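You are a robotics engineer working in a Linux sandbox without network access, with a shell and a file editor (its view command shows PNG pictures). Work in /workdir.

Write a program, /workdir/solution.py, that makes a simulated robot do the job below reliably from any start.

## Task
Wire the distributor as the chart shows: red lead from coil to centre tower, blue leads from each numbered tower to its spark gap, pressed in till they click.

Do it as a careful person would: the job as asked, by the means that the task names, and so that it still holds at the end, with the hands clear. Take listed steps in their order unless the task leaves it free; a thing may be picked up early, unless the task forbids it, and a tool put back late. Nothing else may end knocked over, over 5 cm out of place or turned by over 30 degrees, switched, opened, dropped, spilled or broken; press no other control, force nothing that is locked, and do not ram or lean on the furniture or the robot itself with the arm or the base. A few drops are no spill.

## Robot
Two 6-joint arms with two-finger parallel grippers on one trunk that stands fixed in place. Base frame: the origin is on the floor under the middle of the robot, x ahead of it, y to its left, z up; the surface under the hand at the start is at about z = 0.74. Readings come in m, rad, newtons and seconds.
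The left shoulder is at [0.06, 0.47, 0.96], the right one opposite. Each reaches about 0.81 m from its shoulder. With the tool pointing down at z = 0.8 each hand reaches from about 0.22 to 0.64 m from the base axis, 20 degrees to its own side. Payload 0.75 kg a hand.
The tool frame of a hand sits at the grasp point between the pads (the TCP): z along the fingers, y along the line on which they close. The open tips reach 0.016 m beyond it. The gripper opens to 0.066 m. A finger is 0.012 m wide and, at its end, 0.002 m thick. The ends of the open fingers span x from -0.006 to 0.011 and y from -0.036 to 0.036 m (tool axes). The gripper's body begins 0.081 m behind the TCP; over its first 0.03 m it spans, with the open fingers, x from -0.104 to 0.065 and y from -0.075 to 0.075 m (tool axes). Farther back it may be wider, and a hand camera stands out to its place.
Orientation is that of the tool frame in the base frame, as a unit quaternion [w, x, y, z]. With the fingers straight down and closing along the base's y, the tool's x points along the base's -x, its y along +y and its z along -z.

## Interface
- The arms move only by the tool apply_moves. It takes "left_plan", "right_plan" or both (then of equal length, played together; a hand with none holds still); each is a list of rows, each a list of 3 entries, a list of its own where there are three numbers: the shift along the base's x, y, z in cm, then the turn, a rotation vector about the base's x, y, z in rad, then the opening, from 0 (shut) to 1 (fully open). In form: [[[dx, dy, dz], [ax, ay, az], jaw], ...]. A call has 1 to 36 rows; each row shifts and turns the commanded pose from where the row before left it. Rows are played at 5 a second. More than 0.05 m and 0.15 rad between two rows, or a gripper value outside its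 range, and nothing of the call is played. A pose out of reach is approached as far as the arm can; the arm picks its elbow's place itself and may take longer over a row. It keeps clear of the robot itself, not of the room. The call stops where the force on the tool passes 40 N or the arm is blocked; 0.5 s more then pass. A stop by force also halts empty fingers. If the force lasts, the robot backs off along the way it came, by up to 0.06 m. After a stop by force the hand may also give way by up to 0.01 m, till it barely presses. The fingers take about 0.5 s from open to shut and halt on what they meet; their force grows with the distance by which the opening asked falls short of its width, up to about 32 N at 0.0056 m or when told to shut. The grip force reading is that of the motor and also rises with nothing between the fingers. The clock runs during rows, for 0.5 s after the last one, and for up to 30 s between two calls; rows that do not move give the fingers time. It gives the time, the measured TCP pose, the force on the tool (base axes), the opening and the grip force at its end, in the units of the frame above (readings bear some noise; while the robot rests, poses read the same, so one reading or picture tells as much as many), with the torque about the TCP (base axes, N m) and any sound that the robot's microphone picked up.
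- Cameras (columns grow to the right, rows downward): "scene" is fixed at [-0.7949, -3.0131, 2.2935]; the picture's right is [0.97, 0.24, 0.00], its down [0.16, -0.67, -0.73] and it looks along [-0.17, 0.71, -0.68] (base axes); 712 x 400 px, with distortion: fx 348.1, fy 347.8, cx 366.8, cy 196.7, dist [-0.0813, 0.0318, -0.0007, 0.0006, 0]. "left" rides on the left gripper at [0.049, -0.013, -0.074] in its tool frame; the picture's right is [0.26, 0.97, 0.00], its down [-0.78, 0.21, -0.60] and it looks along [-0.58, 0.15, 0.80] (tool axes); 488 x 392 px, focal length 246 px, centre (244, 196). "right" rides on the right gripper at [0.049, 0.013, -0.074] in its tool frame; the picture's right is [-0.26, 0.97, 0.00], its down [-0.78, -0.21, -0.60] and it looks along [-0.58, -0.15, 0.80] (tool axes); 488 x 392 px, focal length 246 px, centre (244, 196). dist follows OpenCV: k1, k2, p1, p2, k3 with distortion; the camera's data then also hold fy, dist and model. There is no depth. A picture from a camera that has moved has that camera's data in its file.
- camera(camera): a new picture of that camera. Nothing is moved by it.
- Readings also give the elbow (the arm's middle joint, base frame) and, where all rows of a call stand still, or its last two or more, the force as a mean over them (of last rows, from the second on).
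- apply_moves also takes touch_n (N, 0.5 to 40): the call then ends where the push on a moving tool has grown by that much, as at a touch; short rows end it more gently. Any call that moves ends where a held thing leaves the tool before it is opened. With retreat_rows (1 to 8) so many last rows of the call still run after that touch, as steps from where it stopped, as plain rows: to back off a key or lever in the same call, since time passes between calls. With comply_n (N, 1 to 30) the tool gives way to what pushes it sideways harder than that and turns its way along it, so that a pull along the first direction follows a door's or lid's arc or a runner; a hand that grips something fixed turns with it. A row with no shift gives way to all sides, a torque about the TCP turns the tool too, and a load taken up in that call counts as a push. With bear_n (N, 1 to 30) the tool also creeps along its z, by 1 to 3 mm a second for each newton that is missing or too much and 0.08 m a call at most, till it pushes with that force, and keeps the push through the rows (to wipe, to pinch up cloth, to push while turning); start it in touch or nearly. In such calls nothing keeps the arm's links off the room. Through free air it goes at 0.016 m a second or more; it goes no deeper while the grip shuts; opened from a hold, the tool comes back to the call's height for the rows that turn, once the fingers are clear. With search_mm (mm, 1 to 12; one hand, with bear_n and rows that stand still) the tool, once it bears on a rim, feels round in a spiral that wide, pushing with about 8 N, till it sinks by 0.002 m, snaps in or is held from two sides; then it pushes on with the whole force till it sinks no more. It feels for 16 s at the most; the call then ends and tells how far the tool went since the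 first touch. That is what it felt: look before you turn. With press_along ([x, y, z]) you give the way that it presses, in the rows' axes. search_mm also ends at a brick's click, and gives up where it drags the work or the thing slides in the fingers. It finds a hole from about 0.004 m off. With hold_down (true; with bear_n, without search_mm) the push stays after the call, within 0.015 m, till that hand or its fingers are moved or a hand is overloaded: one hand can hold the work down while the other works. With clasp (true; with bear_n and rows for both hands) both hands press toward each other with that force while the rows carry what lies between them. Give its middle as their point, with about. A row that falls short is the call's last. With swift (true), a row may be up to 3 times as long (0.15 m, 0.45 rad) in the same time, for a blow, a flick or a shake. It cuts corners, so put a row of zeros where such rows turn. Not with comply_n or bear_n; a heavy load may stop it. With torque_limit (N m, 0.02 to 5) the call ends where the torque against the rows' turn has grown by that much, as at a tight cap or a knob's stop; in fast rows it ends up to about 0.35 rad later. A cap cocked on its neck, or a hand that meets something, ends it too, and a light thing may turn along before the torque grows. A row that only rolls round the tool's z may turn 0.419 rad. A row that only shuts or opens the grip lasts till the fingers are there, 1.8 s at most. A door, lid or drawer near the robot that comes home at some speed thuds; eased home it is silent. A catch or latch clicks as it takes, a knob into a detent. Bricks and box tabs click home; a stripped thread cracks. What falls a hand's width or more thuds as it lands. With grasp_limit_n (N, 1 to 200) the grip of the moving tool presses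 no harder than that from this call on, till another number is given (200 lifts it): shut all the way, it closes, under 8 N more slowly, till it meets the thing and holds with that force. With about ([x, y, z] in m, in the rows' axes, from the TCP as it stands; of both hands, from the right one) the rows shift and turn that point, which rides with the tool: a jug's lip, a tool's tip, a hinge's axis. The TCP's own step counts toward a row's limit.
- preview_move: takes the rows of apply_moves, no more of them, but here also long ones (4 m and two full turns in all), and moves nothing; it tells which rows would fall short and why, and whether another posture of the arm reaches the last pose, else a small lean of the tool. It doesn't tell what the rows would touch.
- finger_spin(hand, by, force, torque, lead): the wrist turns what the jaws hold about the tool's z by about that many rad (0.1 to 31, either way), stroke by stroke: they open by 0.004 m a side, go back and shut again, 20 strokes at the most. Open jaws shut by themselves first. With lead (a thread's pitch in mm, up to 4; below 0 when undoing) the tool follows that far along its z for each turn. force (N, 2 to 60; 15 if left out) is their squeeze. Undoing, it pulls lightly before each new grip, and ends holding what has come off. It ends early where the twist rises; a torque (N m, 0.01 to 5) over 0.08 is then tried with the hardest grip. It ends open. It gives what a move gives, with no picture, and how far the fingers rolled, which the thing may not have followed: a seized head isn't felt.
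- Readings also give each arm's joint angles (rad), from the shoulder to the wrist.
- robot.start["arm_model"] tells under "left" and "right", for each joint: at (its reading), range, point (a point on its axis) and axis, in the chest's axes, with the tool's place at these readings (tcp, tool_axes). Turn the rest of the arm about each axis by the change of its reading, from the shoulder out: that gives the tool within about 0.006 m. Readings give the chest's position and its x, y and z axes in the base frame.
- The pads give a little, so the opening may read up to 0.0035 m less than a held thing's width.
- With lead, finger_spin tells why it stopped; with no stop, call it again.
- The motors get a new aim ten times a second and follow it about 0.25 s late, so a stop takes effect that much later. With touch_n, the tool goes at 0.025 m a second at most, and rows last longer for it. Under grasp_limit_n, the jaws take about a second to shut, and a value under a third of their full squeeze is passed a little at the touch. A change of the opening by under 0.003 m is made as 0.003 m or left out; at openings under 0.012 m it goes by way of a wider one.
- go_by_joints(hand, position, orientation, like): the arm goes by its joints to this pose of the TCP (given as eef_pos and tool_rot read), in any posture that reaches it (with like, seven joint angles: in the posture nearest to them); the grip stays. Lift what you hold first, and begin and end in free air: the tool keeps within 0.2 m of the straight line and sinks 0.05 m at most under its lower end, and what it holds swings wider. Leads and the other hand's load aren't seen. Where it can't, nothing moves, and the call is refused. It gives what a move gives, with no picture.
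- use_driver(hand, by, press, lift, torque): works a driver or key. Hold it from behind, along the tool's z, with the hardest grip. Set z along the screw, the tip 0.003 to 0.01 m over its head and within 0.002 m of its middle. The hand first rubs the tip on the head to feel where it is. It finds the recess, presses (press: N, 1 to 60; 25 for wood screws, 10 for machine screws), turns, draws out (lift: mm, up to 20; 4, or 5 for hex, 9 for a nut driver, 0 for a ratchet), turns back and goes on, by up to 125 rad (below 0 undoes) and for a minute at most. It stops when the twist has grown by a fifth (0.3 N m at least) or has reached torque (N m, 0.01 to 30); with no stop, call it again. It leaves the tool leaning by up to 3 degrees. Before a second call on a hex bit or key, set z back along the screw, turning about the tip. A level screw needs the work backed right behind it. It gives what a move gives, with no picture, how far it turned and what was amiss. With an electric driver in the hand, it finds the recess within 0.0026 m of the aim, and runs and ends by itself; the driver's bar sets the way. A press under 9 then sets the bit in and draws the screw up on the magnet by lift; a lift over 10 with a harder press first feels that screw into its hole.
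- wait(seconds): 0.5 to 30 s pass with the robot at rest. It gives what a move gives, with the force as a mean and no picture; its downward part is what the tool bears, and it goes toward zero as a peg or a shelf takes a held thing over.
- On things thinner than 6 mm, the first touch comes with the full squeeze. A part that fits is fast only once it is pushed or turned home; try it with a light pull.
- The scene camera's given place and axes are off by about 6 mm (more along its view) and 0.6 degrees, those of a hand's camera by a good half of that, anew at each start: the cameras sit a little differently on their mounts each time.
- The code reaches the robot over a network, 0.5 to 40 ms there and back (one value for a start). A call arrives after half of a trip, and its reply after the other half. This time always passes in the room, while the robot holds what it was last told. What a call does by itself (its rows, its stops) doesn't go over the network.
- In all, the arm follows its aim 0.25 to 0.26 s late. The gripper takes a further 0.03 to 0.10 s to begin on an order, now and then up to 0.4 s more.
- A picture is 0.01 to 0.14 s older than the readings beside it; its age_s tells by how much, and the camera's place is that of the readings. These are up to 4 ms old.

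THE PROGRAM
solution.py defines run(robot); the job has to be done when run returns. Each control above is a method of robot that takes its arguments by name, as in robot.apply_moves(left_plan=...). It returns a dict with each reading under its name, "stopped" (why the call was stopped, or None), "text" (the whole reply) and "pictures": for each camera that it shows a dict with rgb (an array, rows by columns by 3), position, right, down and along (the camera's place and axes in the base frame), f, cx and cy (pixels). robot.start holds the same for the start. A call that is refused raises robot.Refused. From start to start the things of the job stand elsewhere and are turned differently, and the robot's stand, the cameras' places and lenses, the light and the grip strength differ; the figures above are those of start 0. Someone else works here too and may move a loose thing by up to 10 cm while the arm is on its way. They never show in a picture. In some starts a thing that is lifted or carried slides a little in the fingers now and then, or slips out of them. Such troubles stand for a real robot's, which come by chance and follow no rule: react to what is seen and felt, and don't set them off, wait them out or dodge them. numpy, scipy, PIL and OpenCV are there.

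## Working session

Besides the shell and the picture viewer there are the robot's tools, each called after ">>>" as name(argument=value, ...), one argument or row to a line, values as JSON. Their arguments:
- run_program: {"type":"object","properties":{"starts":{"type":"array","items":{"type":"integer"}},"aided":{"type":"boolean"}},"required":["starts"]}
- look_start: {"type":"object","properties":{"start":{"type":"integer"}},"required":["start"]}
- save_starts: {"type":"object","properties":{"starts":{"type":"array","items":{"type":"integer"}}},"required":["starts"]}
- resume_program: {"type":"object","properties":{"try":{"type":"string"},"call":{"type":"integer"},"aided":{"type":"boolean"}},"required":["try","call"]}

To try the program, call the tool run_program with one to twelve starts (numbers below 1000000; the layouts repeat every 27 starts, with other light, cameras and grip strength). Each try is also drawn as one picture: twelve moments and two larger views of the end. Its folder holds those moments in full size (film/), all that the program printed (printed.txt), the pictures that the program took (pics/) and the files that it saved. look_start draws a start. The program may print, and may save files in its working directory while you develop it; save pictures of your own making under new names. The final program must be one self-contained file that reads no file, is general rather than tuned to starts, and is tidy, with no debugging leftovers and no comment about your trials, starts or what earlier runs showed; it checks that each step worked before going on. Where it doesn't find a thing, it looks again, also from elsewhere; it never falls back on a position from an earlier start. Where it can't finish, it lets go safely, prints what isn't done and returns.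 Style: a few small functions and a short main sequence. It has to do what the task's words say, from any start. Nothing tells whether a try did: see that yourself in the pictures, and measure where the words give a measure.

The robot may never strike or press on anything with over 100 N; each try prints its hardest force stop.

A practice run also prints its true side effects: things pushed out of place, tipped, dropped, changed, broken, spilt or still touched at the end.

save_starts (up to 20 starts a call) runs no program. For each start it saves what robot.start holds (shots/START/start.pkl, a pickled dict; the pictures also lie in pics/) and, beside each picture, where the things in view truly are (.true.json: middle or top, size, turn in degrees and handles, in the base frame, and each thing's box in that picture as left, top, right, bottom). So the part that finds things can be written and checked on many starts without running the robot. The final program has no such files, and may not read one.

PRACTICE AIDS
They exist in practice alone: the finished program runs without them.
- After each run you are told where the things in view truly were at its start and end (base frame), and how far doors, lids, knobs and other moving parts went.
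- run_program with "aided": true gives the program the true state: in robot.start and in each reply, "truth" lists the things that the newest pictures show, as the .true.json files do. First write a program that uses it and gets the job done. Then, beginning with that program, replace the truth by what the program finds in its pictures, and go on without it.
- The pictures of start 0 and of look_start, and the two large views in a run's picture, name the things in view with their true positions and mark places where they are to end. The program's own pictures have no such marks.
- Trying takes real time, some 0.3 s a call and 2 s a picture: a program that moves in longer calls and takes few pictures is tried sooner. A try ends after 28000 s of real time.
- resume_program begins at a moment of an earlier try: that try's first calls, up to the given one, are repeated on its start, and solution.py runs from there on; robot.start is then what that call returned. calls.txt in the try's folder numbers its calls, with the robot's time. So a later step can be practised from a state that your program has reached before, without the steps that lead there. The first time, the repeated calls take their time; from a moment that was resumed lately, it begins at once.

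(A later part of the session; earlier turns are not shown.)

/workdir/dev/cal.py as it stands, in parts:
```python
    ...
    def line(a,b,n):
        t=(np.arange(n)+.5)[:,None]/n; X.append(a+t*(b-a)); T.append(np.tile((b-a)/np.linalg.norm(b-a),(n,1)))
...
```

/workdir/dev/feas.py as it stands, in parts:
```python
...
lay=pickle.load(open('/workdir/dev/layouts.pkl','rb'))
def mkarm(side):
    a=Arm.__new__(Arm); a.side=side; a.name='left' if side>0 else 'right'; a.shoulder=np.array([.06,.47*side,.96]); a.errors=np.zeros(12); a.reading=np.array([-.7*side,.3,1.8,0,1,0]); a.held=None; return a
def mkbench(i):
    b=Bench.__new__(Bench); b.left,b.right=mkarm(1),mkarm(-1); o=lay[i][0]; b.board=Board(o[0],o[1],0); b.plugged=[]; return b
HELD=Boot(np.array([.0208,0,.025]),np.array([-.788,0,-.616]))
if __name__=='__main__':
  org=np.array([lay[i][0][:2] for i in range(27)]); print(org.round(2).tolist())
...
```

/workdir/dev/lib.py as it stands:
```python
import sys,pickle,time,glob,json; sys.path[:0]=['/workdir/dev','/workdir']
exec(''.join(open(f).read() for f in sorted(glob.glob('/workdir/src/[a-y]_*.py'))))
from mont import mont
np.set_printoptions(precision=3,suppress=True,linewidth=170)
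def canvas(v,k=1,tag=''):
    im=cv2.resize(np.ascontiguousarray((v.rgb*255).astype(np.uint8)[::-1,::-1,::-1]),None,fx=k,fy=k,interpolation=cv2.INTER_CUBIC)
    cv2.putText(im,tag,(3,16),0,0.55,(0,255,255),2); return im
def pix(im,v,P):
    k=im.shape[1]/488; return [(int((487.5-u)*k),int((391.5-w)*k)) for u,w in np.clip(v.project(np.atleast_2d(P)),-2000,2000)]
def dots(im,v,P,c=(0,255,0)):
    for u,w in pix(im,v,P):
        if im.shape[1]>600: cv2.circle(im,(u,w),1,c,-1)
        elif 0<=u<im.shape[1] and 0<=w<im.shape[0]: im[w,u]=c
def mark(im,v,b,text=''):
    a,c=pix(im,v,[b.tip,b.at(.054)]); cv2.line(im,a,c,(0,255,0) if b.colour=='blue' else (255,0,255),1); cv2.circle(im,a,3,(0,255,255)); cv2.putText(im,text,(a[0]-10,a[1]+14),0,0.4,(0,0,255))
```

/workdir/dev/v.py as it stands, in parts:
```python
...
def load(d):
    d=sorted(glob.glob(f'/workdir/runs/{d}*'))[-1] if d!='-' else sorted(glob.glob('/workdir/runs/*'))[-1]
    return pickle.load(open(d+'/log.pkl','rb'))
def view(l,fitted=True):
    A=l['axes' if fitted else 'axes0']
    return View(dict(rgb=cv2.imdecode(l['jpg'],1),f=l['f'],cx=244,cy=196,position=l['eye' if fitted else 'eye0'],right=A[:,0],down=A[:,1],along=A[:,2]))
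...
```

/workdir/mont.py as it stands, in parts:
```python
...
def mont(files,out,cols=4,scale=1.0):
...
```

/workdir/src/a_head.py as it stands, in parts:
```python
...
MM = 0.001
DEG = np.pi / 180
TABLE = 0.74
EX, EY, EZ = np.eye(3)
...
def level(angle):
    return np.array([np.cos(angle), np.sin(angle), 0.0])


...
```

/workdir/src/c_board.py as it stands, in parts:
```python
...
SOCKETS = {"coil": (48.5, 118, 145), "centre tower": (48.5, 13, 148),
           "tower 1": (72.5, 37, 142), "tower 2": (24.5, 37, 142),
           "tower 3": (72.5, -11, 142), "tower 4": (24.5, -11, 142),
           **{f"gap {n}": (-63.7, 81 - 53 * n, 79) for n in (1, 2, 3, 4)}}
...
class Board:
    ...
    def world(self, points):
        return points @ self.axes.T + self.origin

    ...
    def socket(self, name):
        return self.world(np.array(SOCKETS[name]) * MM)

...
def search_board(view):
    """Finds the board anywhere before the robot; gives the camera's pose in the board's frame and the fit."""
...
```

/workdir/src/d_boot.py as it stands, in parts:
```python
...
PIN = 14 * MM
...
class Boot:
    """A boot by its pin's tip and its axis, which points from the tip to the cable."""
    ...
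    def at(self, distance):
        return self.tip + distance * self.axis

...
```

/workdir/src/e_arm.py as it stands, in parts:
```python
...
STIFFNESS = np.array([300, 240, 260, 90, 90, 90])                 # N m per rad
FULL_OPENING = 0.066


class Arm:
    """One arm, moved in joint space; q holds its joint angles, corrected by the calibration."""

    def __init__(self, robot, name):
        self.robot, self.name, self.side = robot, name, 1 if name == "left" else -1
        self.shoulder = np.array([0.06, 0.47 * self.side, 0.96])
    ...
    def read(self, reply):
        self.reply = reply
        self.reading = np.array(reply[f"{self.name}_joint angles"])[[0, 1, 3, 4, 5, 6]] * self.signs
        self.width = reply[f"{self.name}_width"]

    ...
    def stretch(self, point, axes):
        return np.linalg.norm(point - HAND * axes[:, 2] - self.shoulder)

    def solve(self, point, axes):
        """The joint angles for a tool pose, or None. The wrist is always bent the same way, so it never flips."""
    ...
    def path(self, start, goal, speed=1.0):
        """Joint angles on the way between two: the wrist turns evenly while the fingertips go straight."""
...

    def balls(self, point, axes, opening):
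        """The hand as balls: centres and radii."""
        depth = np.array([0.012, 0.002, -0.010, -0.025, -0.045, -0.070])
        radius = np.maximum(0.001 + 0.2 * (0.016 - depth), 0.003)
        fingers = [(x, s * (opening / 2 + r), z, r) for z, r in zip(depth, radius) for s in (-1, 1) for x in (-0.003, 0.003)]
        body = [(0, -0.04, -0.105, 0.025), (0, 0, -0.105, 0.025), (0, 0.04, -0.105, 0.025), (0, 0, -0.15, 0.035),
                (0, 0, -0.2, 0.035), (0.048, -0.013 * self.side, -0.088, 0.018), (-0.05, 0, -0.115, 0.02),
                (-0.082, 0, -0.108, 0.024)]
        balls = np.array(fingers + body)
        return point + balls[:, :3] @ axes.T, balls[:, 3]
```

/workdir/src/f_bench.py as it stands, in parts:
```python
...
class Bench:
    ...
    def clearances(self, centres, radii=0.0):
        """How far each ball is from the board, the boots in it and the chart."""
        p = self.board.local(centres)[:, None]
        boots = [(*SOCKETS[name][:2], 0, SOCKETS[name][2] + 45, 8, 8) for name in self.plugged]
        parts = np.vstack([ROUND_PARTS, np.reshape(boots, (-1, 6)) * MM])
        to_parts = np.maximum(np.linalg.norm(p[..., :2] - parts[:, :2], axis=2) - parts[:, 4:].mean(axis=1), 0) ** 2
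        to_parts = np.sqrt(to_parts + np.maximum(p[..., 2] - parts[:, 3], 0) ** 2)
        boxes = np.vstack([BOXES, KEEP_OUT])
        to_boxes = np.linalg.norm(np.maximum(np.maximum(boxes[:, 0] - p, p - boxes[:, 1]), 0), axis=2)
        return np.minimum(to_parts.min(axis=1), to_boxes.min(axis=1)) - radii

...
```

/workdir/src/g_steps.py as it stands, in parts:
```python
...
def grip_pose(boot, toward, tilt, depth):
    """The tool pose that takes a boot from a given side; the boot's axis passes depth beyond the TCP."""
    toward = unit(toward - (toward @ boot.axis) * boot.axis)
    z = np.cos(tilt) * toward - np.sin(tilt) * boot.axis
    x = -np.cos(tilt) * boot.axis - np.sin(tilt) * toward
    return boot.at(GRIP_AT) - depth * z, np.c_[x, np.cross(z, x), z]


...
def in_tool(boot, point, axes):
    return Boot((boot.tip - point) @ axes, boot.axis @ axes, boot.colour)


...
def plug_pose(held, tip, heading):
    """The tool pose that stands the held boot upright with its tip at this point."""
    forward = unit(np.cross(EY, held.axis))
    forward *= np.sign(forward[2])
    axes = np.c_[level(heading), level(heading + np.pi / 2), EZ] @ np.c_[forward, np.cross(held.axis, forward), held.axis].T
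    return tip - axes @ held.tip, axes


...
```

View /workdir/pics/a.png

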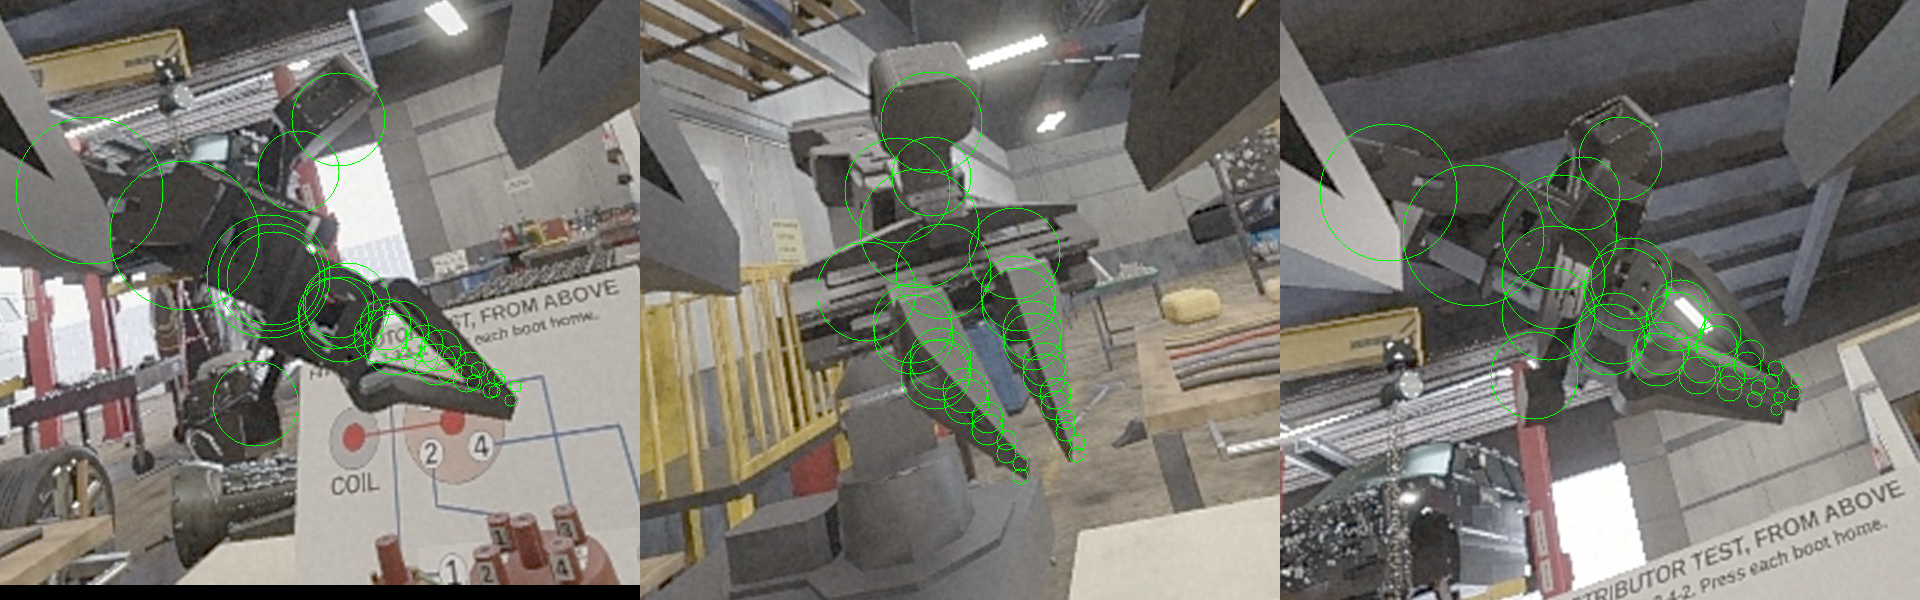

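```bash
cd /workdir && cat > dev/t1.py <<'E'
from feas import *
from v import load,view
log=load('017'); pl,al=pickle.load(open('runs/017_start7/hand.pkl','rb')); L=mkarm(1); ims=[]
ls=[l for l in log if l['tag'].startswith('run/')]
for l,mode in zip(ls[:2],'sf'):
    v=view(l); k=5; im=canvas(v,k); im=(255*(im/255.)**.5).astype(np.uint8); print(((v.eye-pl)@al*1e3).round())
    T=lambda x,y,z:pix(im,v,pl+al@(np.array([x,y,z])*MM))[0]
    for z in range(-160,21,20):
        a,b=(T(-100,-10,z),T(80,-10,z)) if mode=='s' else (T(0,-80,z),T(0,80,z))
        cv2.line(im,a,b,(0,255,0),1); cv2.putText(im,str(z),b,0,.5,(0,0,255),2)
    for x in range(-100 if mode=='s' else -80,81,20):
        a,b=(T(x,-10,-160),T(x,-10,20)) if mode=='s' else (T(0,x,-160),T(0,x,20))
        cv2.line(im,a,b,(0,255,0),1); cv2.putText(im,str(x),b,0,.5,(255,0,0),2)
    u,w=pix(im,v,pl-.07*al[:,2])[0]; im=np.pad(im,((600,600),(600,600),(0,0))); ims.append(im[w+600-520:w+600+480,u+600-470:u+600+500])
mont(ims,'pics/a.png',2,1)
E
python dev/t1.py
```

```text
[  -1. -299.  -95.]
[-192.  -72.  149.]
```

View /workdir/pics/a.png

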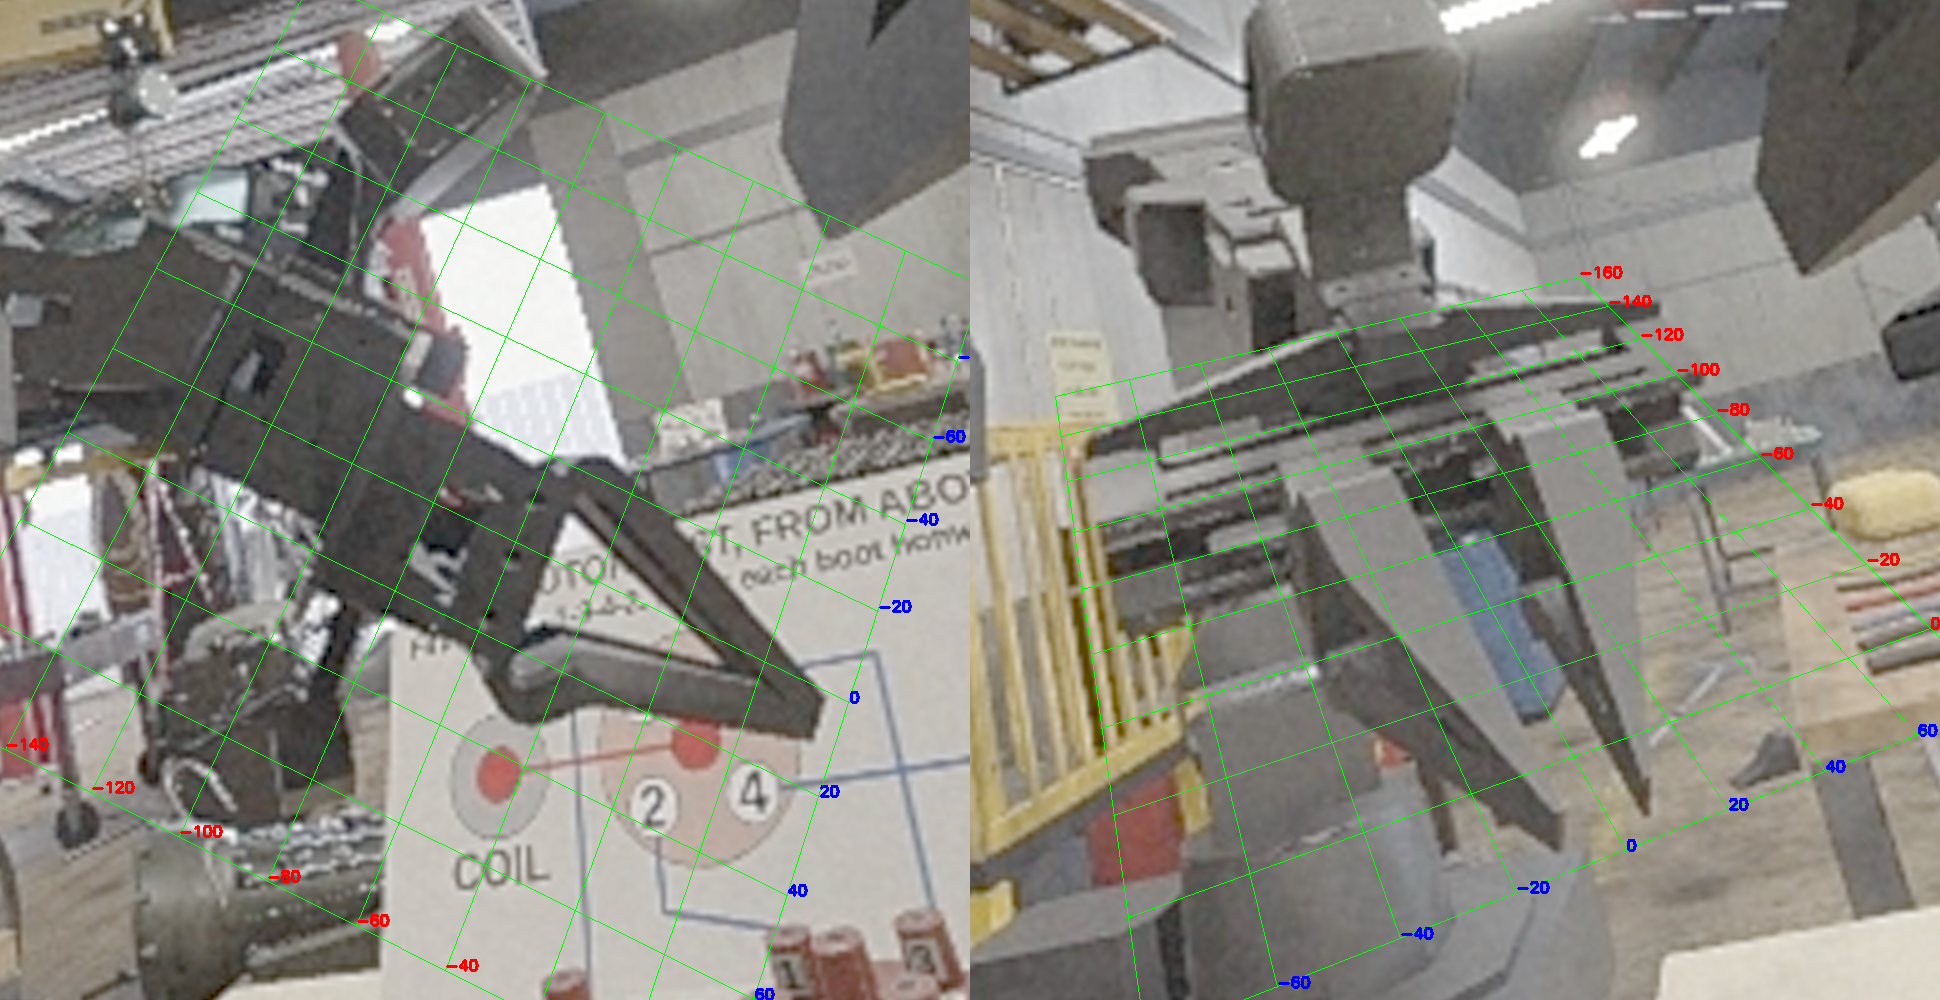

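```bash
cd /workdir && python - <<'E'
s=open('src/e_arm.py').read()
a=s.index('    def balls(')
s=s[:a]+'''    def balls(self, point, axes, opening):
        """The hand as balls: centres and radii."""
        fingers = FINGER + [0, opening / 2, 0, 0]
        balls = np.vstack([fingers, fingers * [1, -1, 1, 1], PALM * [1, self.side, 1, 1]])
        return point + balls[:, :3] @ axes.T, balls[:, 3]
'''
s=s.replace('''FULL_OPENING = 0.066
''','''FULL_OPENING = 0.066
# Balls that fill a finger and the rest of the left hand: x, y, z in the tool's frame and radius, in mm.
FINGER = np.array([(6, 1, 13, 2.5), (0, 1, 13, 2.5), (9, 3, 1, 3.5), (-2, 3, 1, 3.5), (13, 4.5, -13, 5), (-6, 4.5, -14, 5),
                   (16, 6, -25, 6.5), (-12, 6, -28, 6.5), (19, 7.5, -36, 8), (23, 9, -49, 10), (-20, 9, -50, 10),
                   (0, 9, -52, 10), (12, 10, -70, 12), (-12, 10, -70, 12)]) * MM
PALM = np.array([*[(0, y, -105, 27) for y in (-48, -24, 0, 24, 48)], (0, 0, -150, 35), (0, 0, -200, 35),
                 (54, -13, -88, 23), (-45, 0, -120, 18), (-80, 0, -110, 26)]) * MM
''')
open('src/e_arm.py','w').write(s)
s=open('src/f_bench.py').read()
s=s.replace('''boots = [(*SOCKETS[name][:2], 0, SOCKETS[name][2] + 45, 8, 8) for name in self.plugged]''','''boots = [(*SOCKETS[name][:2], 0, SOCKETS[name][2] + height, radius, radius)
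                 for name in self.plugged for height, radius in ((27, 8), (42, 5))]''')
open('src/f_bench.py','w').write(s)
s=open('dev/feas.py').read()
s=s[:s.index("if __name__")]+'''
def held(tilt,depth=.009,at=.0265):
    b=Boot(np.zeros(3),EZ); z=np.array([np.cos(tilt),0,-np.sin(tilt)]); return in_tool(b,b.at(at)-depth*z,grip_pose(b,EX,tilt,depth)[1])
def code(b,arm,pose,op):
    if arm.stretch(*pose)>.602: return ' '
    c,r=arm.balls(*pose,op); cl=min(b.clearances(c,r).min(),(c[:,2]-r).min()-TABLE)
    if cl<0: return 'X'
    q=arm.solve(*pose)
    if q is None or q[4]<.2: return 'w'
    if arm.stretch(*pose)>.593: return 'r'
    return str(min(9,int(cl/MM)))
H=np.arange(-120,121,5); org=np.array([lay[i][0][:2] for i in range(27)])
ids=[int(np.argmin(org@d)) for d in ([1,1],[1,-1],[-1,1],[-1,-1])]
def table(name,side,plugged,tilts,hang=None,ids=ids):
    print(name,'LR'[side<0],plugged,hang)
    for i in ids:
        b=mkbench(i); b.plugged=plugged; arm=b.left if side>0 else b.right; s=str(org[i].round(2)).ljust(14)
        for t in tilts:
            if hang is None: f=lambda h:plug_pose(held(t*DEG),b.board.socket(name)-PIN*EZ,h); op=.022
            else:
                boot=Boot(b.board.world(np.array(hang[:3])*MM),EZ+.22*level(hang[3]*DEG)); boot.tip=boot.tip-.027*boot.axis
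                f=lambda h:grip_pose(boot,level(h),t*DEG,.009); op=.028
            s+=f' {t}:'+''.join(code(b,arm,f(h*DEG),op) for h in H)
        print(s)
if __name__=='__main__':
    print(' '*14+('    '+''.join('|' if h%30==0 else ' ' for h in H))*3)
    K,C='coil','centre tower'; T=lambda n:f'tower {n}'; G=lambda n:f'gap {n}'
    table(K,1,[K],(30,38,45),(26,80,126,-120)); table(C,1,[K],(30,38,45))
    table(T(1),1,[K,C],(30,38,45)); table(T(1),1,[K,C,T(2)],(30,38,45))
    table(T(2),-1,[K,C],(22,30,38)); table(T(3),-1,[K,C,T(1),T(2)],(22,30,38)); table(T(4),-1,[K,C,T(1),T(2),T(3),G(3)],(22,30,38))
'''
open('dev/feas.py','w').write(s)
E
python dev/feas.py
```

```text
                  |     |     |     |     |     |     |     |     |    |     |     |     |     |     |     |     |     |    |     |     |     |     |     |     |     |     |
coil L ['coil'] (26, 80, 126, -120)
[ 0.38 -0.06]  30:3XXXXXXXXX2ww43332223334455432XX                  38:40XXXXXXXXwwww3322223344555431XX                  45:51XXXXXXXX24433322233345555432XX                 
[0.38 0.14]    30:3XXXXXXXXX244wwwww223334455432XXXXXXXXXXXXXXXXXXX 38:40XXXXXXXX2543www2223344555431XXXXXXXXXXXXXXXXXXX 45:51XXXXXXXX24wwwww2233345555432XXXXXXXXXXXXXXXXXXX
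[ 0.49 -0.06]  30:  XXXXXXXX24wwww322233344554w                     38:  XXXXXXXX254ww3222233445554w                     45:  XXXXXXXX24433322233345555r                     
[0.48 0.14]    30:3XXXXXXXXX24443wwww23334455432XXXXXXXXXX          38:40XXXXXXXX25433ww2223344555431XXXXXXXXXXX         45:51XXXXXXXX2443wwww233345555432XXXXXXXXXXXX       
centre tower L ['coil'] None
[ 0.38 -0.06]  30:XXXXXXXX1333www333333333333r                      38:XXXXXXXX1333www333333333333                       45:XXXXXXXX333333333333333333r                      
[0.38 0.14]    30:XXXXXXXX1333333www3333333333333333333333w         38:XXXXXXXX1333333www33333333333333333333333w        45:XXXXXXXX333333wwwww33333333333333333333333r      
[ 0.49 -0.06]  30:     XXX13333wwww3333333r                         38:      XX133333333333333r                          45:       X33333333333333r                          
[0.48 0.14]    30:XXXXXXXX133333333ww3333333333333333r              38:XXXXXXXX13333333wwww333333333333333r              45:XXXXXXXX333333333333333333333333333r             
tower 1 L ['coil', 'centre tower'] None
[ 0.38 -0.06]  30:XXXXXXXXXXXXXXXw333320XXXXXXX                     38:XXXXXXXXXX01XXXw333321XXXXXX                      45:XXXXXX0XXX033333333320XXXXXX                     
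[0.38 0.14]    30:XXXXXXXXXXXXXXX2www320XXXXXXXXXX020XXXXXX         38:XXXXXXXXXX01XXX3www321XXXXXXXXXXX2XXXXXXXX        45:XXXXXX0XXX03333wwww320XXXXXXXXXXX2XXXXXXXXX      
[ 0.49 -0.06]  30:      XXXXXXXXXww33320XXX                         38:       XXX01XXX3333321XXX                         45:        XX033333333320X                          
[0.48 0.14]    30: XXXXXXXXXXXXXX23ww320XXXXXXXXXX020X              38: XXXXXXXXX01XXX3wwww21XXXXXXXXXXX2XX              45:XXXXXX0XXX033333333320XXXXXXXXXXX2XX             
tower 1 L ['coil', 'centre tower', 'tower 2'] None
[ 0.38 -0.06]  30:XXXXXXXXXXXXXXXwXXXXXXXXXXXXX                     38:XXXXXXXXXX01XXXwXXXXXXXXXXXX                      45:XXXXXX0XXX033332XXXXXXXXXXXX                     
[0.38 0.14]    30:XXXXXXXXXXXXXXX2XXXXXXXXXXXXXXXXX20XXXXXX         38:XXXXXXXXXX01XXX2XXXXXXXXXXXXXXXXX2XXXXXXXX        45:XXXXXX0XXX03333wXXXXXXXXXXXXXXXXX2XXXXXXXXX      
[ 0.49 -0.06]  30:      XXXXXXXXXwXXXXXXXXX                         38:       XXX01XXX2XXXXXXXXX                         45:        XX033332XXXXXXX                          
[0.48 0.14]    30: XXXXXXXXXXXXXX2XXXXXXXXXXXXXXXXX20X              38: XXXXXXXXX01XXX2XXXXXXXXXXXXXXXXX2XX              45:XXXXXX0XXX033332XXXXXXXXXXXXXXXXX2XX             
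tower 2 R ['coil', 'centre tower'] None
[ 0.38 -0.06]  22:                 3333333333333333www3321XXXXXXXXX 30:                 33333333333333333ww3320XXXXXXXXX 38:                r3333333333333333wwww321XXXXXXXXX
[0.38 0.14]    22:                             r33333wwww1XXXXX     30:                              r33333w320XXXX      38:                               r33333321XXX      
[ 0.49 -0.06]  22:                   r333333333333www33321XXXXXXXX  30:                   r333333333333www33320XXXXXXXX  38:                   r333333333333www33321XXXXXXX  
[0.48 0.14]    22:                                rr3w3rr           30:                                                  38:                                                 
tower 3 R ['coil', 'centre tower', 'tower 1', 'tower 2'] None
[ 0.38 -0.06]  22:               XXXXXXXXXXXX12333www33333332XXXXXX 30:               2XXXXXXXXXXX023333w333333332XXXXXX 38:               2XXXXXXXXXXX1233wwwww3333332XXXXXX
[0.38 0.14]    22:                           1233333www333332XX     30:                           r233333www333332X      38:                            r3333333333333r      
[ 0.49 -0.06]  22:                  XXXXXXXXX1233ww3333333332XXX    30:                  XXXXXXXXX0233www333333332XXX    38:                  XXXXXXXXX1233www333333332XXX   
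[0.48 0.14]    22:                              r33www33r           30:                                rrrrr             38:                                                 
tower 4 R ['coil', 'centre tower', 'tower 1', 'tower 2', 'tower 3', 'gap 3'] None
[ 0.38 -0.06]  22:              X23333333333333330XXXw333333333333X 30:             XX233333333333333333ww33333333333330 38:             XX23333333333333333wwww3333333333333
[0.38 0.14]    22:                          333330XXX2w3333333333   30:                          r33333333www33333333r   38:                           r33333333333333333r   
[ 0.49 -0.06]  22:                 33333333333333wXXX2333333333333X 30:                 333333333333333w333333333333333r 38:                 33333333333333wwww3333333333333r
[0.48 0.14]    22:                            3330XXXww33333w       30:                             333333333333r        38:                              rr3333333r         
```

```bash
cd /workdir && awk '{printf "%s:%s%s ", $1,$2,substr($4,1,1)}' runs/017_start7/calls.txt; echo; awk 'NR>43{printf "%s:%s%s ", $1,$2,substr($4,1,1)}' runs/016_start5/calls.txt; nproc; python - <<'E'
import sys; sys.path[:0]=['/workdir/dev']
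from v import *
import cProfile,pstats
log=load('017'); v=view(log[0],False); t=time.process_time(); w=time.time(); search_board(v); print(time.process_time()-t,time.time()-w)
E
```

```text
1:2.0g 2:3.9g 3:4.8a 4:5.7a 5:13.5a 6:21.2a 7:22.1a 8:22.1c 9:30.8a 10:30.8c 11:38.7a 12:43.0a 13:43.0c 14:51.0a 15:58.7a 16:59.4a 17:59.4c 18:67.4a 19:75.1a 20:82.8a 21:87.0a 22:87.0c 23:94.9a 24:100.3a 25:108.0a 26:115.7a 27:116.6a 28:116.7c 29:124.7a 30:124.7c 31:132.5a 32:132.5c 33:140.5a 34:142.6a 35:142.6c 36:150.6a 37:157.3a 38:157.3c 39:165.3a 40:173.0a 41:176.7a 42:176.8c 43:184.8a 44:192.5a 45:193.8a 46:201.6a 47:209.3a 48:213.0a 49:215.9a 50:219.2a 51:223.9a 52:226.8a 53:229.9a 54:237.7a 55:245.5a 56:249.8a 57:252.8a 58:255.9a 59:263.6a 60:271.4a 61:272.7a 62:275.6a 63:278.7a 64:286.5a 65:292.8a 66:293.9a 67:301.7a 68:309.4a 69:317.1a 70:322.9a 71:324.0a 72:324.0c 73:331.7a 74:339.5a 75:347.2a 76:348.3a 77:348.3c 78:356.2a 79:363.9a 80:371.6a 81:378.3a 82:378.3c 
44:209.3a 45:217.0a 46:224.8a 47:226.8a 48:229.3a 49:229.3c 50:238.3a 51:239.8a 52:239.8c 53:247.5a 54:247.5c 55:256.4a 56:257.9a 57:261.0a 58:261.0c 59:263.1a 60:263.1c 61:264.5a 62:265.9a 63:267.2a 64:267.2c 65:270.2a 66:275.4a 67:283.1a 68:290.8a 69:293.2a 70:300.9a 71:302.6a 72:305.3a 73:305.4c 74:307.4a 75:307.4c 76:307.6c 77:308.7a 78:308.7c 79:310.4a 80:310.5c 81:311.4a 82:312.6a 83:313.7a 84:314.8a 85:315.9a 86:317.0a 87:318.1a 88:319.3a 89:320.4a 90:321.5a 91:322.8a 92:322.8c 93:324.4a 94:326.9a 95:330.4a 96:332.5a 97:332.5c 98:336.8a 99:336.8c 100:339.4a 101:339.4c 102:342.2a 103:343.5a 104:343.5c 105:348.4a 106:356.1a 107:361.6a 108:361.6c 109:363.9a 110:363.9c 111:364.1c 112:365.2a 113:365.2c 114:366.9a 115:366.9c 116:367.9a 117:369.0a 118:370.1a 119:371.2a 120:372.4a 121:373.5a 122:374.6a 123:375.9a 124:375.9c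 125:377.4a 126:380.3a 127:384.7a 128:388.6a 129:389.9a 130:389.9c 131:397.9a 132:405.5a 133:405.5c 134:413.3a 135:416.1a 136:418.6a 137:418.6c 138:427.4a 139:428.9a 140:429.0c 141:436.4a 142:436.4c 143:445.1a 144:448.6a 145:451.7a 146:451.8c 147:453.8a 148:453.8c 149:455.2a 150:456.6a 151:457.9a 152:457.9c 153:461.0a 154:466.1a 155:473.9a 156:481.6a 157:484.3a 158:492.0a 159:494.3a 160:497.3a 161:497.3c 162:499.2a 163:499.2c 164:499.4c 165:500.6a 166:500.6c 167:501.8a 168:501.8c 169:503.6a 170:503.6c 171:504.6a 172:505.7a 173:506.8a 174:507.9a 175:509.1a 176:510.2a 177:511.3a 178:512.4a 179:513.6a 180:514.7a 181:515.8a 182:516.9a 183:518.2a 184:518.2c 185:519.8a 186:522.3a 187:525.8a 188:527.9a 189:527.9c 190:532.7a 191:532.8c 192:536.1a 193:536.1c 194:539.3a 195:540.4a 196:541.5a 197:542.8a 198:542.9c 199:550.7a 200:551.9a 201:558.7a 2
3.0116341529999997 3.0386126041412354
```

```bash
cd /workdir && wc -l src/*.py dev/*.py && cat src/a_head.py src/b_view.py src/c_board.py
```

```text
   51 src/a_head.py
   86 src/b_view.py
  119 src/c_board.py
  132 src/d_boot.py
  169 src/e_arm.py
  102 src/f_bench.py
  275 src/g_steps.py
   39 dev/ba.py
  108 dev/base.py
  116 dev/cal.py
   24 dev/calb.py
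   16 dev/e1.py
   20 dev/e2.py
   18 dev/e3.py
   15 dev/e4.py
   14 dev/e5.py
   37 dev/feas.py
   40 dev/kin.py
   15 dev/lib.py
   14 dev/show.py
   15 dev/stats.py
   15 dev/t1.py
   16 dev/t_board.py
   19 dev/t_cal.py
   17 dev/t_close.py
   15 dev/t_table.py
   49 dev/tail.py
   20 dev/v.py
   39 dev/x1.py
   18 dev/x2.py
   11 dev/zoom.py
 1644 total
"""Wires the distributor test board: coil to centre tower, and each numbered tower to its spark gap.

The arms' readings are too coarse for a 7 mm hole, so every fine move is measured in the picture of the
hand that makes it: outline models of the board and of a boot are fitted to the picture's edges.
Lengths are in metres unless a table says mm.
"""
import cv2
import numpy as np
from scipy.optimize import least_squares
from scipy.spatial.transform import Rotation

MM = 0.001
DEG = np.pi / 180
TABLE = 0.74
EX, EY, EZ = np.eye(3)


class Trouble(Exception):
    """A step did not work."""


# ---------------------------------------------------------------- geometry

def turn(vector):
    return cv2.Rodrigues(np.asarray(vector, float))[0]


def turn_of(matrix):
    return Rotation.from_matrix(matrix).as_rotvec()


def unit(v):
    return v / np.linalg.norm(v, axis=-1, keepdims=True)


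def level(angle):
    return np.array([np.cos(angle), np.sin(angle), 0.0])


def bearing(v):
    return np.arctan2(v[1], v[0])


def wrap(angle):
    return (angle + np.pi) % (2 * np.pi) - np.pi


def tool_axes(heading, pitch):
    """Fingers straight down at pitch 0; they point along the heading as the pitch grows."""
    return turn(EZ * heading) @ turn(-EY * pitch) @ np.diag([-1.0, 1.0, -1.0])


# ---------------------------------------------------------------- pictures

class View:
    """A picture with its camera's place (eye) and axes (columns: right, down, along)."""

    def __init__(self, picture):
        self.rgb = picture["rgb"].astype(np.float32) / 255
        self.lab = cv2.GaussianBlur(cv2.cvtColor(self.rgb, cv2.COLOR_RGB2Lab), (0, 0), 0.8)
        self.size = np.array(self.rgb.shape[1::-1])
        self.f = picture["f"]
        self.centre = np.array([picture["cx"], picture["cy"]]) - 0.5
        self.eye = np.array(picture["position"], float)
        self.axes = Rotation.from_matrix(np.array([picture[k] for k in ("right", "down", "along")]).T).as_matrix()
        self.edge_maps = None

    def project(self, points):
        q = (points - self.eye) @ self.axes
        return self.f * q[..., :2] / np.maximum(q[..., 2:], 1e-3) + self.centre

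    def ray(self, pixel):
        return unit(self.axes @ np.append((pixel - self.centre) / self.f, 1))

    def outline(self, points, tangents):
        """Pixels and edge normals of outline points, and which of them lie in the picture."""
        pixels = self.project(points)
        along = unit(self.project(points + 1e-4 * tangents) - pixels + 1e-9)
        return pixels, along[:, ::-1] * [-1, 1], ((pixels > 4) & (pixels < self.size - 5)).all(axis=1)

    def nearest_edges(self, pixels, normals, reach):
        """Looks along each normal for an edge; gives its place and a weight."""
        steps = np.arange(-reach - 1, reach + 1.1, 0.5)
        line = pixels[:, None] + steps[:, None] * normals[:, None]
        colours = sum(sample(self.lab, line + k * normals[:, None, ::-1] * [-1, 1]) for k in (-1, 0, 1)) / 3
        slope = np.linalg.norm(colours[:, 2:] - colours[:, :-2], axis=2)
        before, at, after, steps = slope[:, :-2], slope[:, 1:-1], slope[:, 2:], steps[2:-2]
        merit = np.where((at > before) & (at >= after), np.minimum(at, 12) * np.exp(-(steps / reach) ** 2), 0)
        best = np.arange(len(pixels)), merit.argmax(axis=1)
        offset = steps[best[1]] + 0.25 * (before - after)[best] / np.minimum((before - 2 * at + after)[best], -1e-6)
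        weight = np.clip((at[best] - 1.2) / 5, 0, 1) * (merit[best] > 0)
        return pixels + np.clip(offset, -reach, reach)[:, None] * normals, weight

    def best_shift(self, pixels, normals, reach):
        """The shift in pixels that lays an outline best on edges of its own direction, and its score."""
        if self.edge_maps is None:
            gx, gy = cv2.Sobel(self.lab, -1, 1, 0) / 8, cv2.Sobel(self.lab, -1, 0, 1) / 8
            slopes = [np.linalg.norm(gx * np.cos(a) + gy * np.sin(a), axis=2) for a in np.arange(8) * np.pi / 8]
            self.edge_maps = [np.pad(cv2.GaussianBlur((on - off) / (on + off + 4), (0, 0), 1.2), 64)
                              for on, off in zip(slopes, slopes[4:] + slopes[:4])]
        kinds = np.round(np.arctan2(normals[:, 1], normals[:, 0]) * 8 / np.pi).astype(int) % 8
        side = 2 * reach + 1
        score = np.zeros((side, side), np.float32)
        for (u, v), kind in zip(np.round(pixels).astype(int) + 64 - reach, kinds):
            score += self.edge_maps[kind][v:v + side, u:u + side]
        v, u = np.unravel_index(score.argmax(), score.shape)
        return np.array([u, v]) - reach, float(score.max())


def sample(image, pixels):
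    pixels = pixels.astype(np.float32)
    return cv2.remap(image, pixels[..., 0], pixels[..., 1], cv2.INTER_LINEAR, borderMode=cv2.BORDER_REPLICATE)


def circle(centre, radius, count, u=EX, v=EY):
    """Points and tangents."""
    a = np.linspace(0, 2 * np.pi, count, endpoint=False)[:, None]
    return centre + radius * (np.cos(a) * u + np.sin(a) * v), np.cos(a) * v - np.sin(a) * u


def segment(a, b, count):
    """Points and tangents."""
    return a + (np.arange(count)[:, None] + 0.5) / count * (b - a), np.tile(unit(b - a), (count, 1))


def flanks(eye, foot, axis, length, r0, r1, count):
    """The two silhouette lines of a cone's frustum."""
    height = (eye - foot) @ axis
    across = eye - foot - height * axis
    c = np.clip((r0 + (r1 - r0) * height / length) / np.linalg.norm(across), -1, 1)
    u, v = c * unit(across), np.sqrt(1 - c * c) * np.cross(axis, unit(across))
    return [segment(foot + r0 * w, foot + length * axis + r1 * w, count) for w in (u + v, u - v)]


def joined(parts):
    return np.vstack([p for p, _ in parts]), np.vstack([t for _, t in parts])


# ---------------------------------------------------------------- the board

# In mm from the middle of the plate's underside; x runs from the spark gaps to the distributor.
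SOCKETS = {"coil": (48.5, 118, 145), "centre tower": (48.5, 13, 148),
           "tower 1": (72.5, 37, 142), "tower 2": (24.5, 37, 142),
           "tower 3": (72.5, -11, 142), "tower 4": (24.5, -11, 142),
           **{f"gap {n}": (-63.7, 81 - 53 * n, 79) for n in (1, 2, 3, 4)}}
POST_FEET = {"coil": 118, "gap": 49.6, "tower": 122, "centre": 122}
POSTS = [(x, y, POST_FEET[name.split()[0]], z, 9.3, 9) for name, (x, y, z) in SOCKETS.items()]
BODIES = [(48.5, 13, 88.5, 122, 50, 46.3), (48.5, 13, 61, 88.5, 43.7, 43.7),
          (48.5, 118, 14, 109, 27.6, 27.6), (48.5, 118, 109, 118, 27.6, 20.4)]
ROUND_PARTS = np.array(POSTS + BODIES) * MM                      # x, y, foot, top, radius at foot and top
BOXES = np.array([[(-101.6, -159.6, 0), (104.4, 156.3, 14)], [(-101.5, -157.8, 14), (-42.2, 57.4, 49.6)]]) * MM


def fixed_board_edges():
    parts = []
    for x, y, z0, z1, r0, r1 in ROUND_PARTS:
        count = 16 if r0 < 0.02 else 36
        parts += [circle(np.array([x, y, z0]), r0, count), circle(np.array([x, y, z1]), r1, count)]
    for name, top in SOCKETS.items():
        parts.append(circle(np.array(top) * MM, 3.7 * MM, 12))
        if name.startswith("gap"):
            parts.append(circle(np.array([-101.5, top[1], 32.2]) * MM, 10.9 * MM, 12, EY, EZ))
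    parts += [circle(np.array([48.5, 118, z]) * MM, 27.6 * MM, 36) for z in (44.2, 70.4)]
    for (x0, y0, _), (x1, y1, z) in BOXES:
        corners = np.array([[x0, y0, z], [x1, y0, z], [x1, y1, z], [x0, y1, z]])
        parts += [segment(a, b, int(np.linalg.norm(b - a) / 0.008)) for a, b in zip(corners, np.roll(corners, 1, 0))]
    return parts


BOARD_EDGES = fixed_board_edges()


def hidden_by_board(points, eye):
    """Which points the board's own parts hide from the eye (all in the board's frame)."""
    sight = eye - points + 1e-9
    hidden = np.zeros(len(points), bool)
    for x, y, z0, z1, r0, r1 in ROUND_PARTS:
        a, b = (z0 + 3e-4 - points[:, 2]) / sight[:, 2], (z1 - 3e-4 - points[:, 2]) / sight[:, 2]
        first, last = np.maximum(np.minimum(a, b), 0), np.minimum(np.maximum(a, b), 1)
        t = (([x, y] - points[:, :2]) * sight[:, :2]).sum(axis=1) / (sight[:, :2] ** 2).sum(axis=1)
        q = points + np.clip(t, first, last)[:, None] * sight
        radius = r0 + (r1 - r0) * (q[:, 2] - z0) / (z1 - z0)
        hidden |= (first < last) & (np.hypot(q[:, 0] - x, q[:, 1] - y) < radius - 3e-4)
    for low, high in BOXES:
        a, b = (low + 5e-4 - points) / sight, (high - 5e-4 - points) / sight
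        hidden |= np.maximum(np.minimum(a, b).max(axis=1), 0) < np.minimum(np.maximum(a, b).min(axis=1), 1)
    return hidden


class Board:
    def __init__(self, x, y, yaw):
        self.origin, self.yaw, self.axes = np.array([x, y, TABLE]), yaw, turn(EZ * yaw)

    def world(self, points):
        return points @ self.axes.T + self.origin

    def local(self, points):
        return (points - self.origin) @ self.axes

    def socket(self, name):
        return self.world(np.array(SOCKETS[name]) * MM)

    def edges(self, view):
        """The points of the board's edges that the view should show, their pixels and edge normals."""
        eye = self.local(view.eye)
        parts = list(BOARD_EDGES)
        for x, y, z0, z1, r0, r1 in ROUND_PARTS:
            parts += flanks(eye, np.array([x, y, z0]), EZ, z1 - z0, r0, r1, int((z1 - z0) / 0.005) + 2)
        points, tangents = joined(parts)
        pixels, normals, inside = view.outline(self.world(points), tangents @ self.axes.T)
        inside[inside] = ~hidden_by_board(points[inside], eye)
        return self.world(points[inside]), pixels[inside], normals[inside]

    def align(self, view, reaches=(6, 5, 4, 3, 2, 2), sway=0.01, swing=0.04):
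        """Corrects the view's camera pose till the board's edges fit; gives how many of them do."""
        eye0, axes0, agree = view.eye, view.axes, 0
        for reach in reaches:
            points, pixels, normals = self.edges(view)
            if len(points) < 30:
                return 0
            found, weight = view.nearest_edges(pixels, normals, reach)
            for _ in range(4):
                arm = points - view.eye
                depth = arm @ view.axes[:, 2]
                pixels = view.project(points)
                miss = ((found - pixels) * normals).sum(axis=1)
                slope = np.c_[view.f * normals, -((pixels - view.centre) * normals).sum(axis=1)] @ view.axes.T
                slope = -np.c_[slope, np.cross(arm, slope)] / depth[:, None]
                w = weight / (1 + (miss * 4 / reach) ** 2)
                prior = np.repeat([sway, swing], 3) ** -2.0
                drift = np.r_[view.eye - eye0, turn_of(view.axes @ axes0.T)]
                step = np.linalg.solve(slope.T @ (w[:, None] * slope) + np.diag(prior),
                                       slope.T @ (w * miss) - prior * drift)
                view.eye, view.axes = view.eye + step[:3], turn(step[3:]) @ view.axes
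            agree = float(weight @ (np.abs(miss) < 0.7))
        return agree


def search_board(view):
    """Finds the board anywhere before the robot; gives the camera's pose in the board's frame and the fit."""
    guesses = []
    for x in np.arange(0.40, 0.61, 0.05):
        for y in np.arange(-0.20, 0.21, 0.05):
            for yaw in np.arange(-30, 31, 6) * DEG:
                _, pixels, normals = Board(x, y, yaw).edges(view)
                shift, score = view.best_shift(pixels[::2], normals[::2], 22)
                guesses.append((score, x, y, yaw, *shift))
    read, fits = (view.eye, view.axes), []
    for _, x, y, yaw, du, dv in sorted(guesses, reverse=True)[:6]:
        board = Board(x, y, yaw)
        view.axes = view.axes @ turn(np.array([dv, -du, 0]) / view.f)
        agree = board.align(view, (8, 6, 5, 4, 3, 2, 2), 0.03, 0.1)
        fits.append((agree, board.local(view.eye), board.axes.T @ view.axes))
        view.eye, view.axes = read
    return max(fits, key=lambda fit: fit[0])
```

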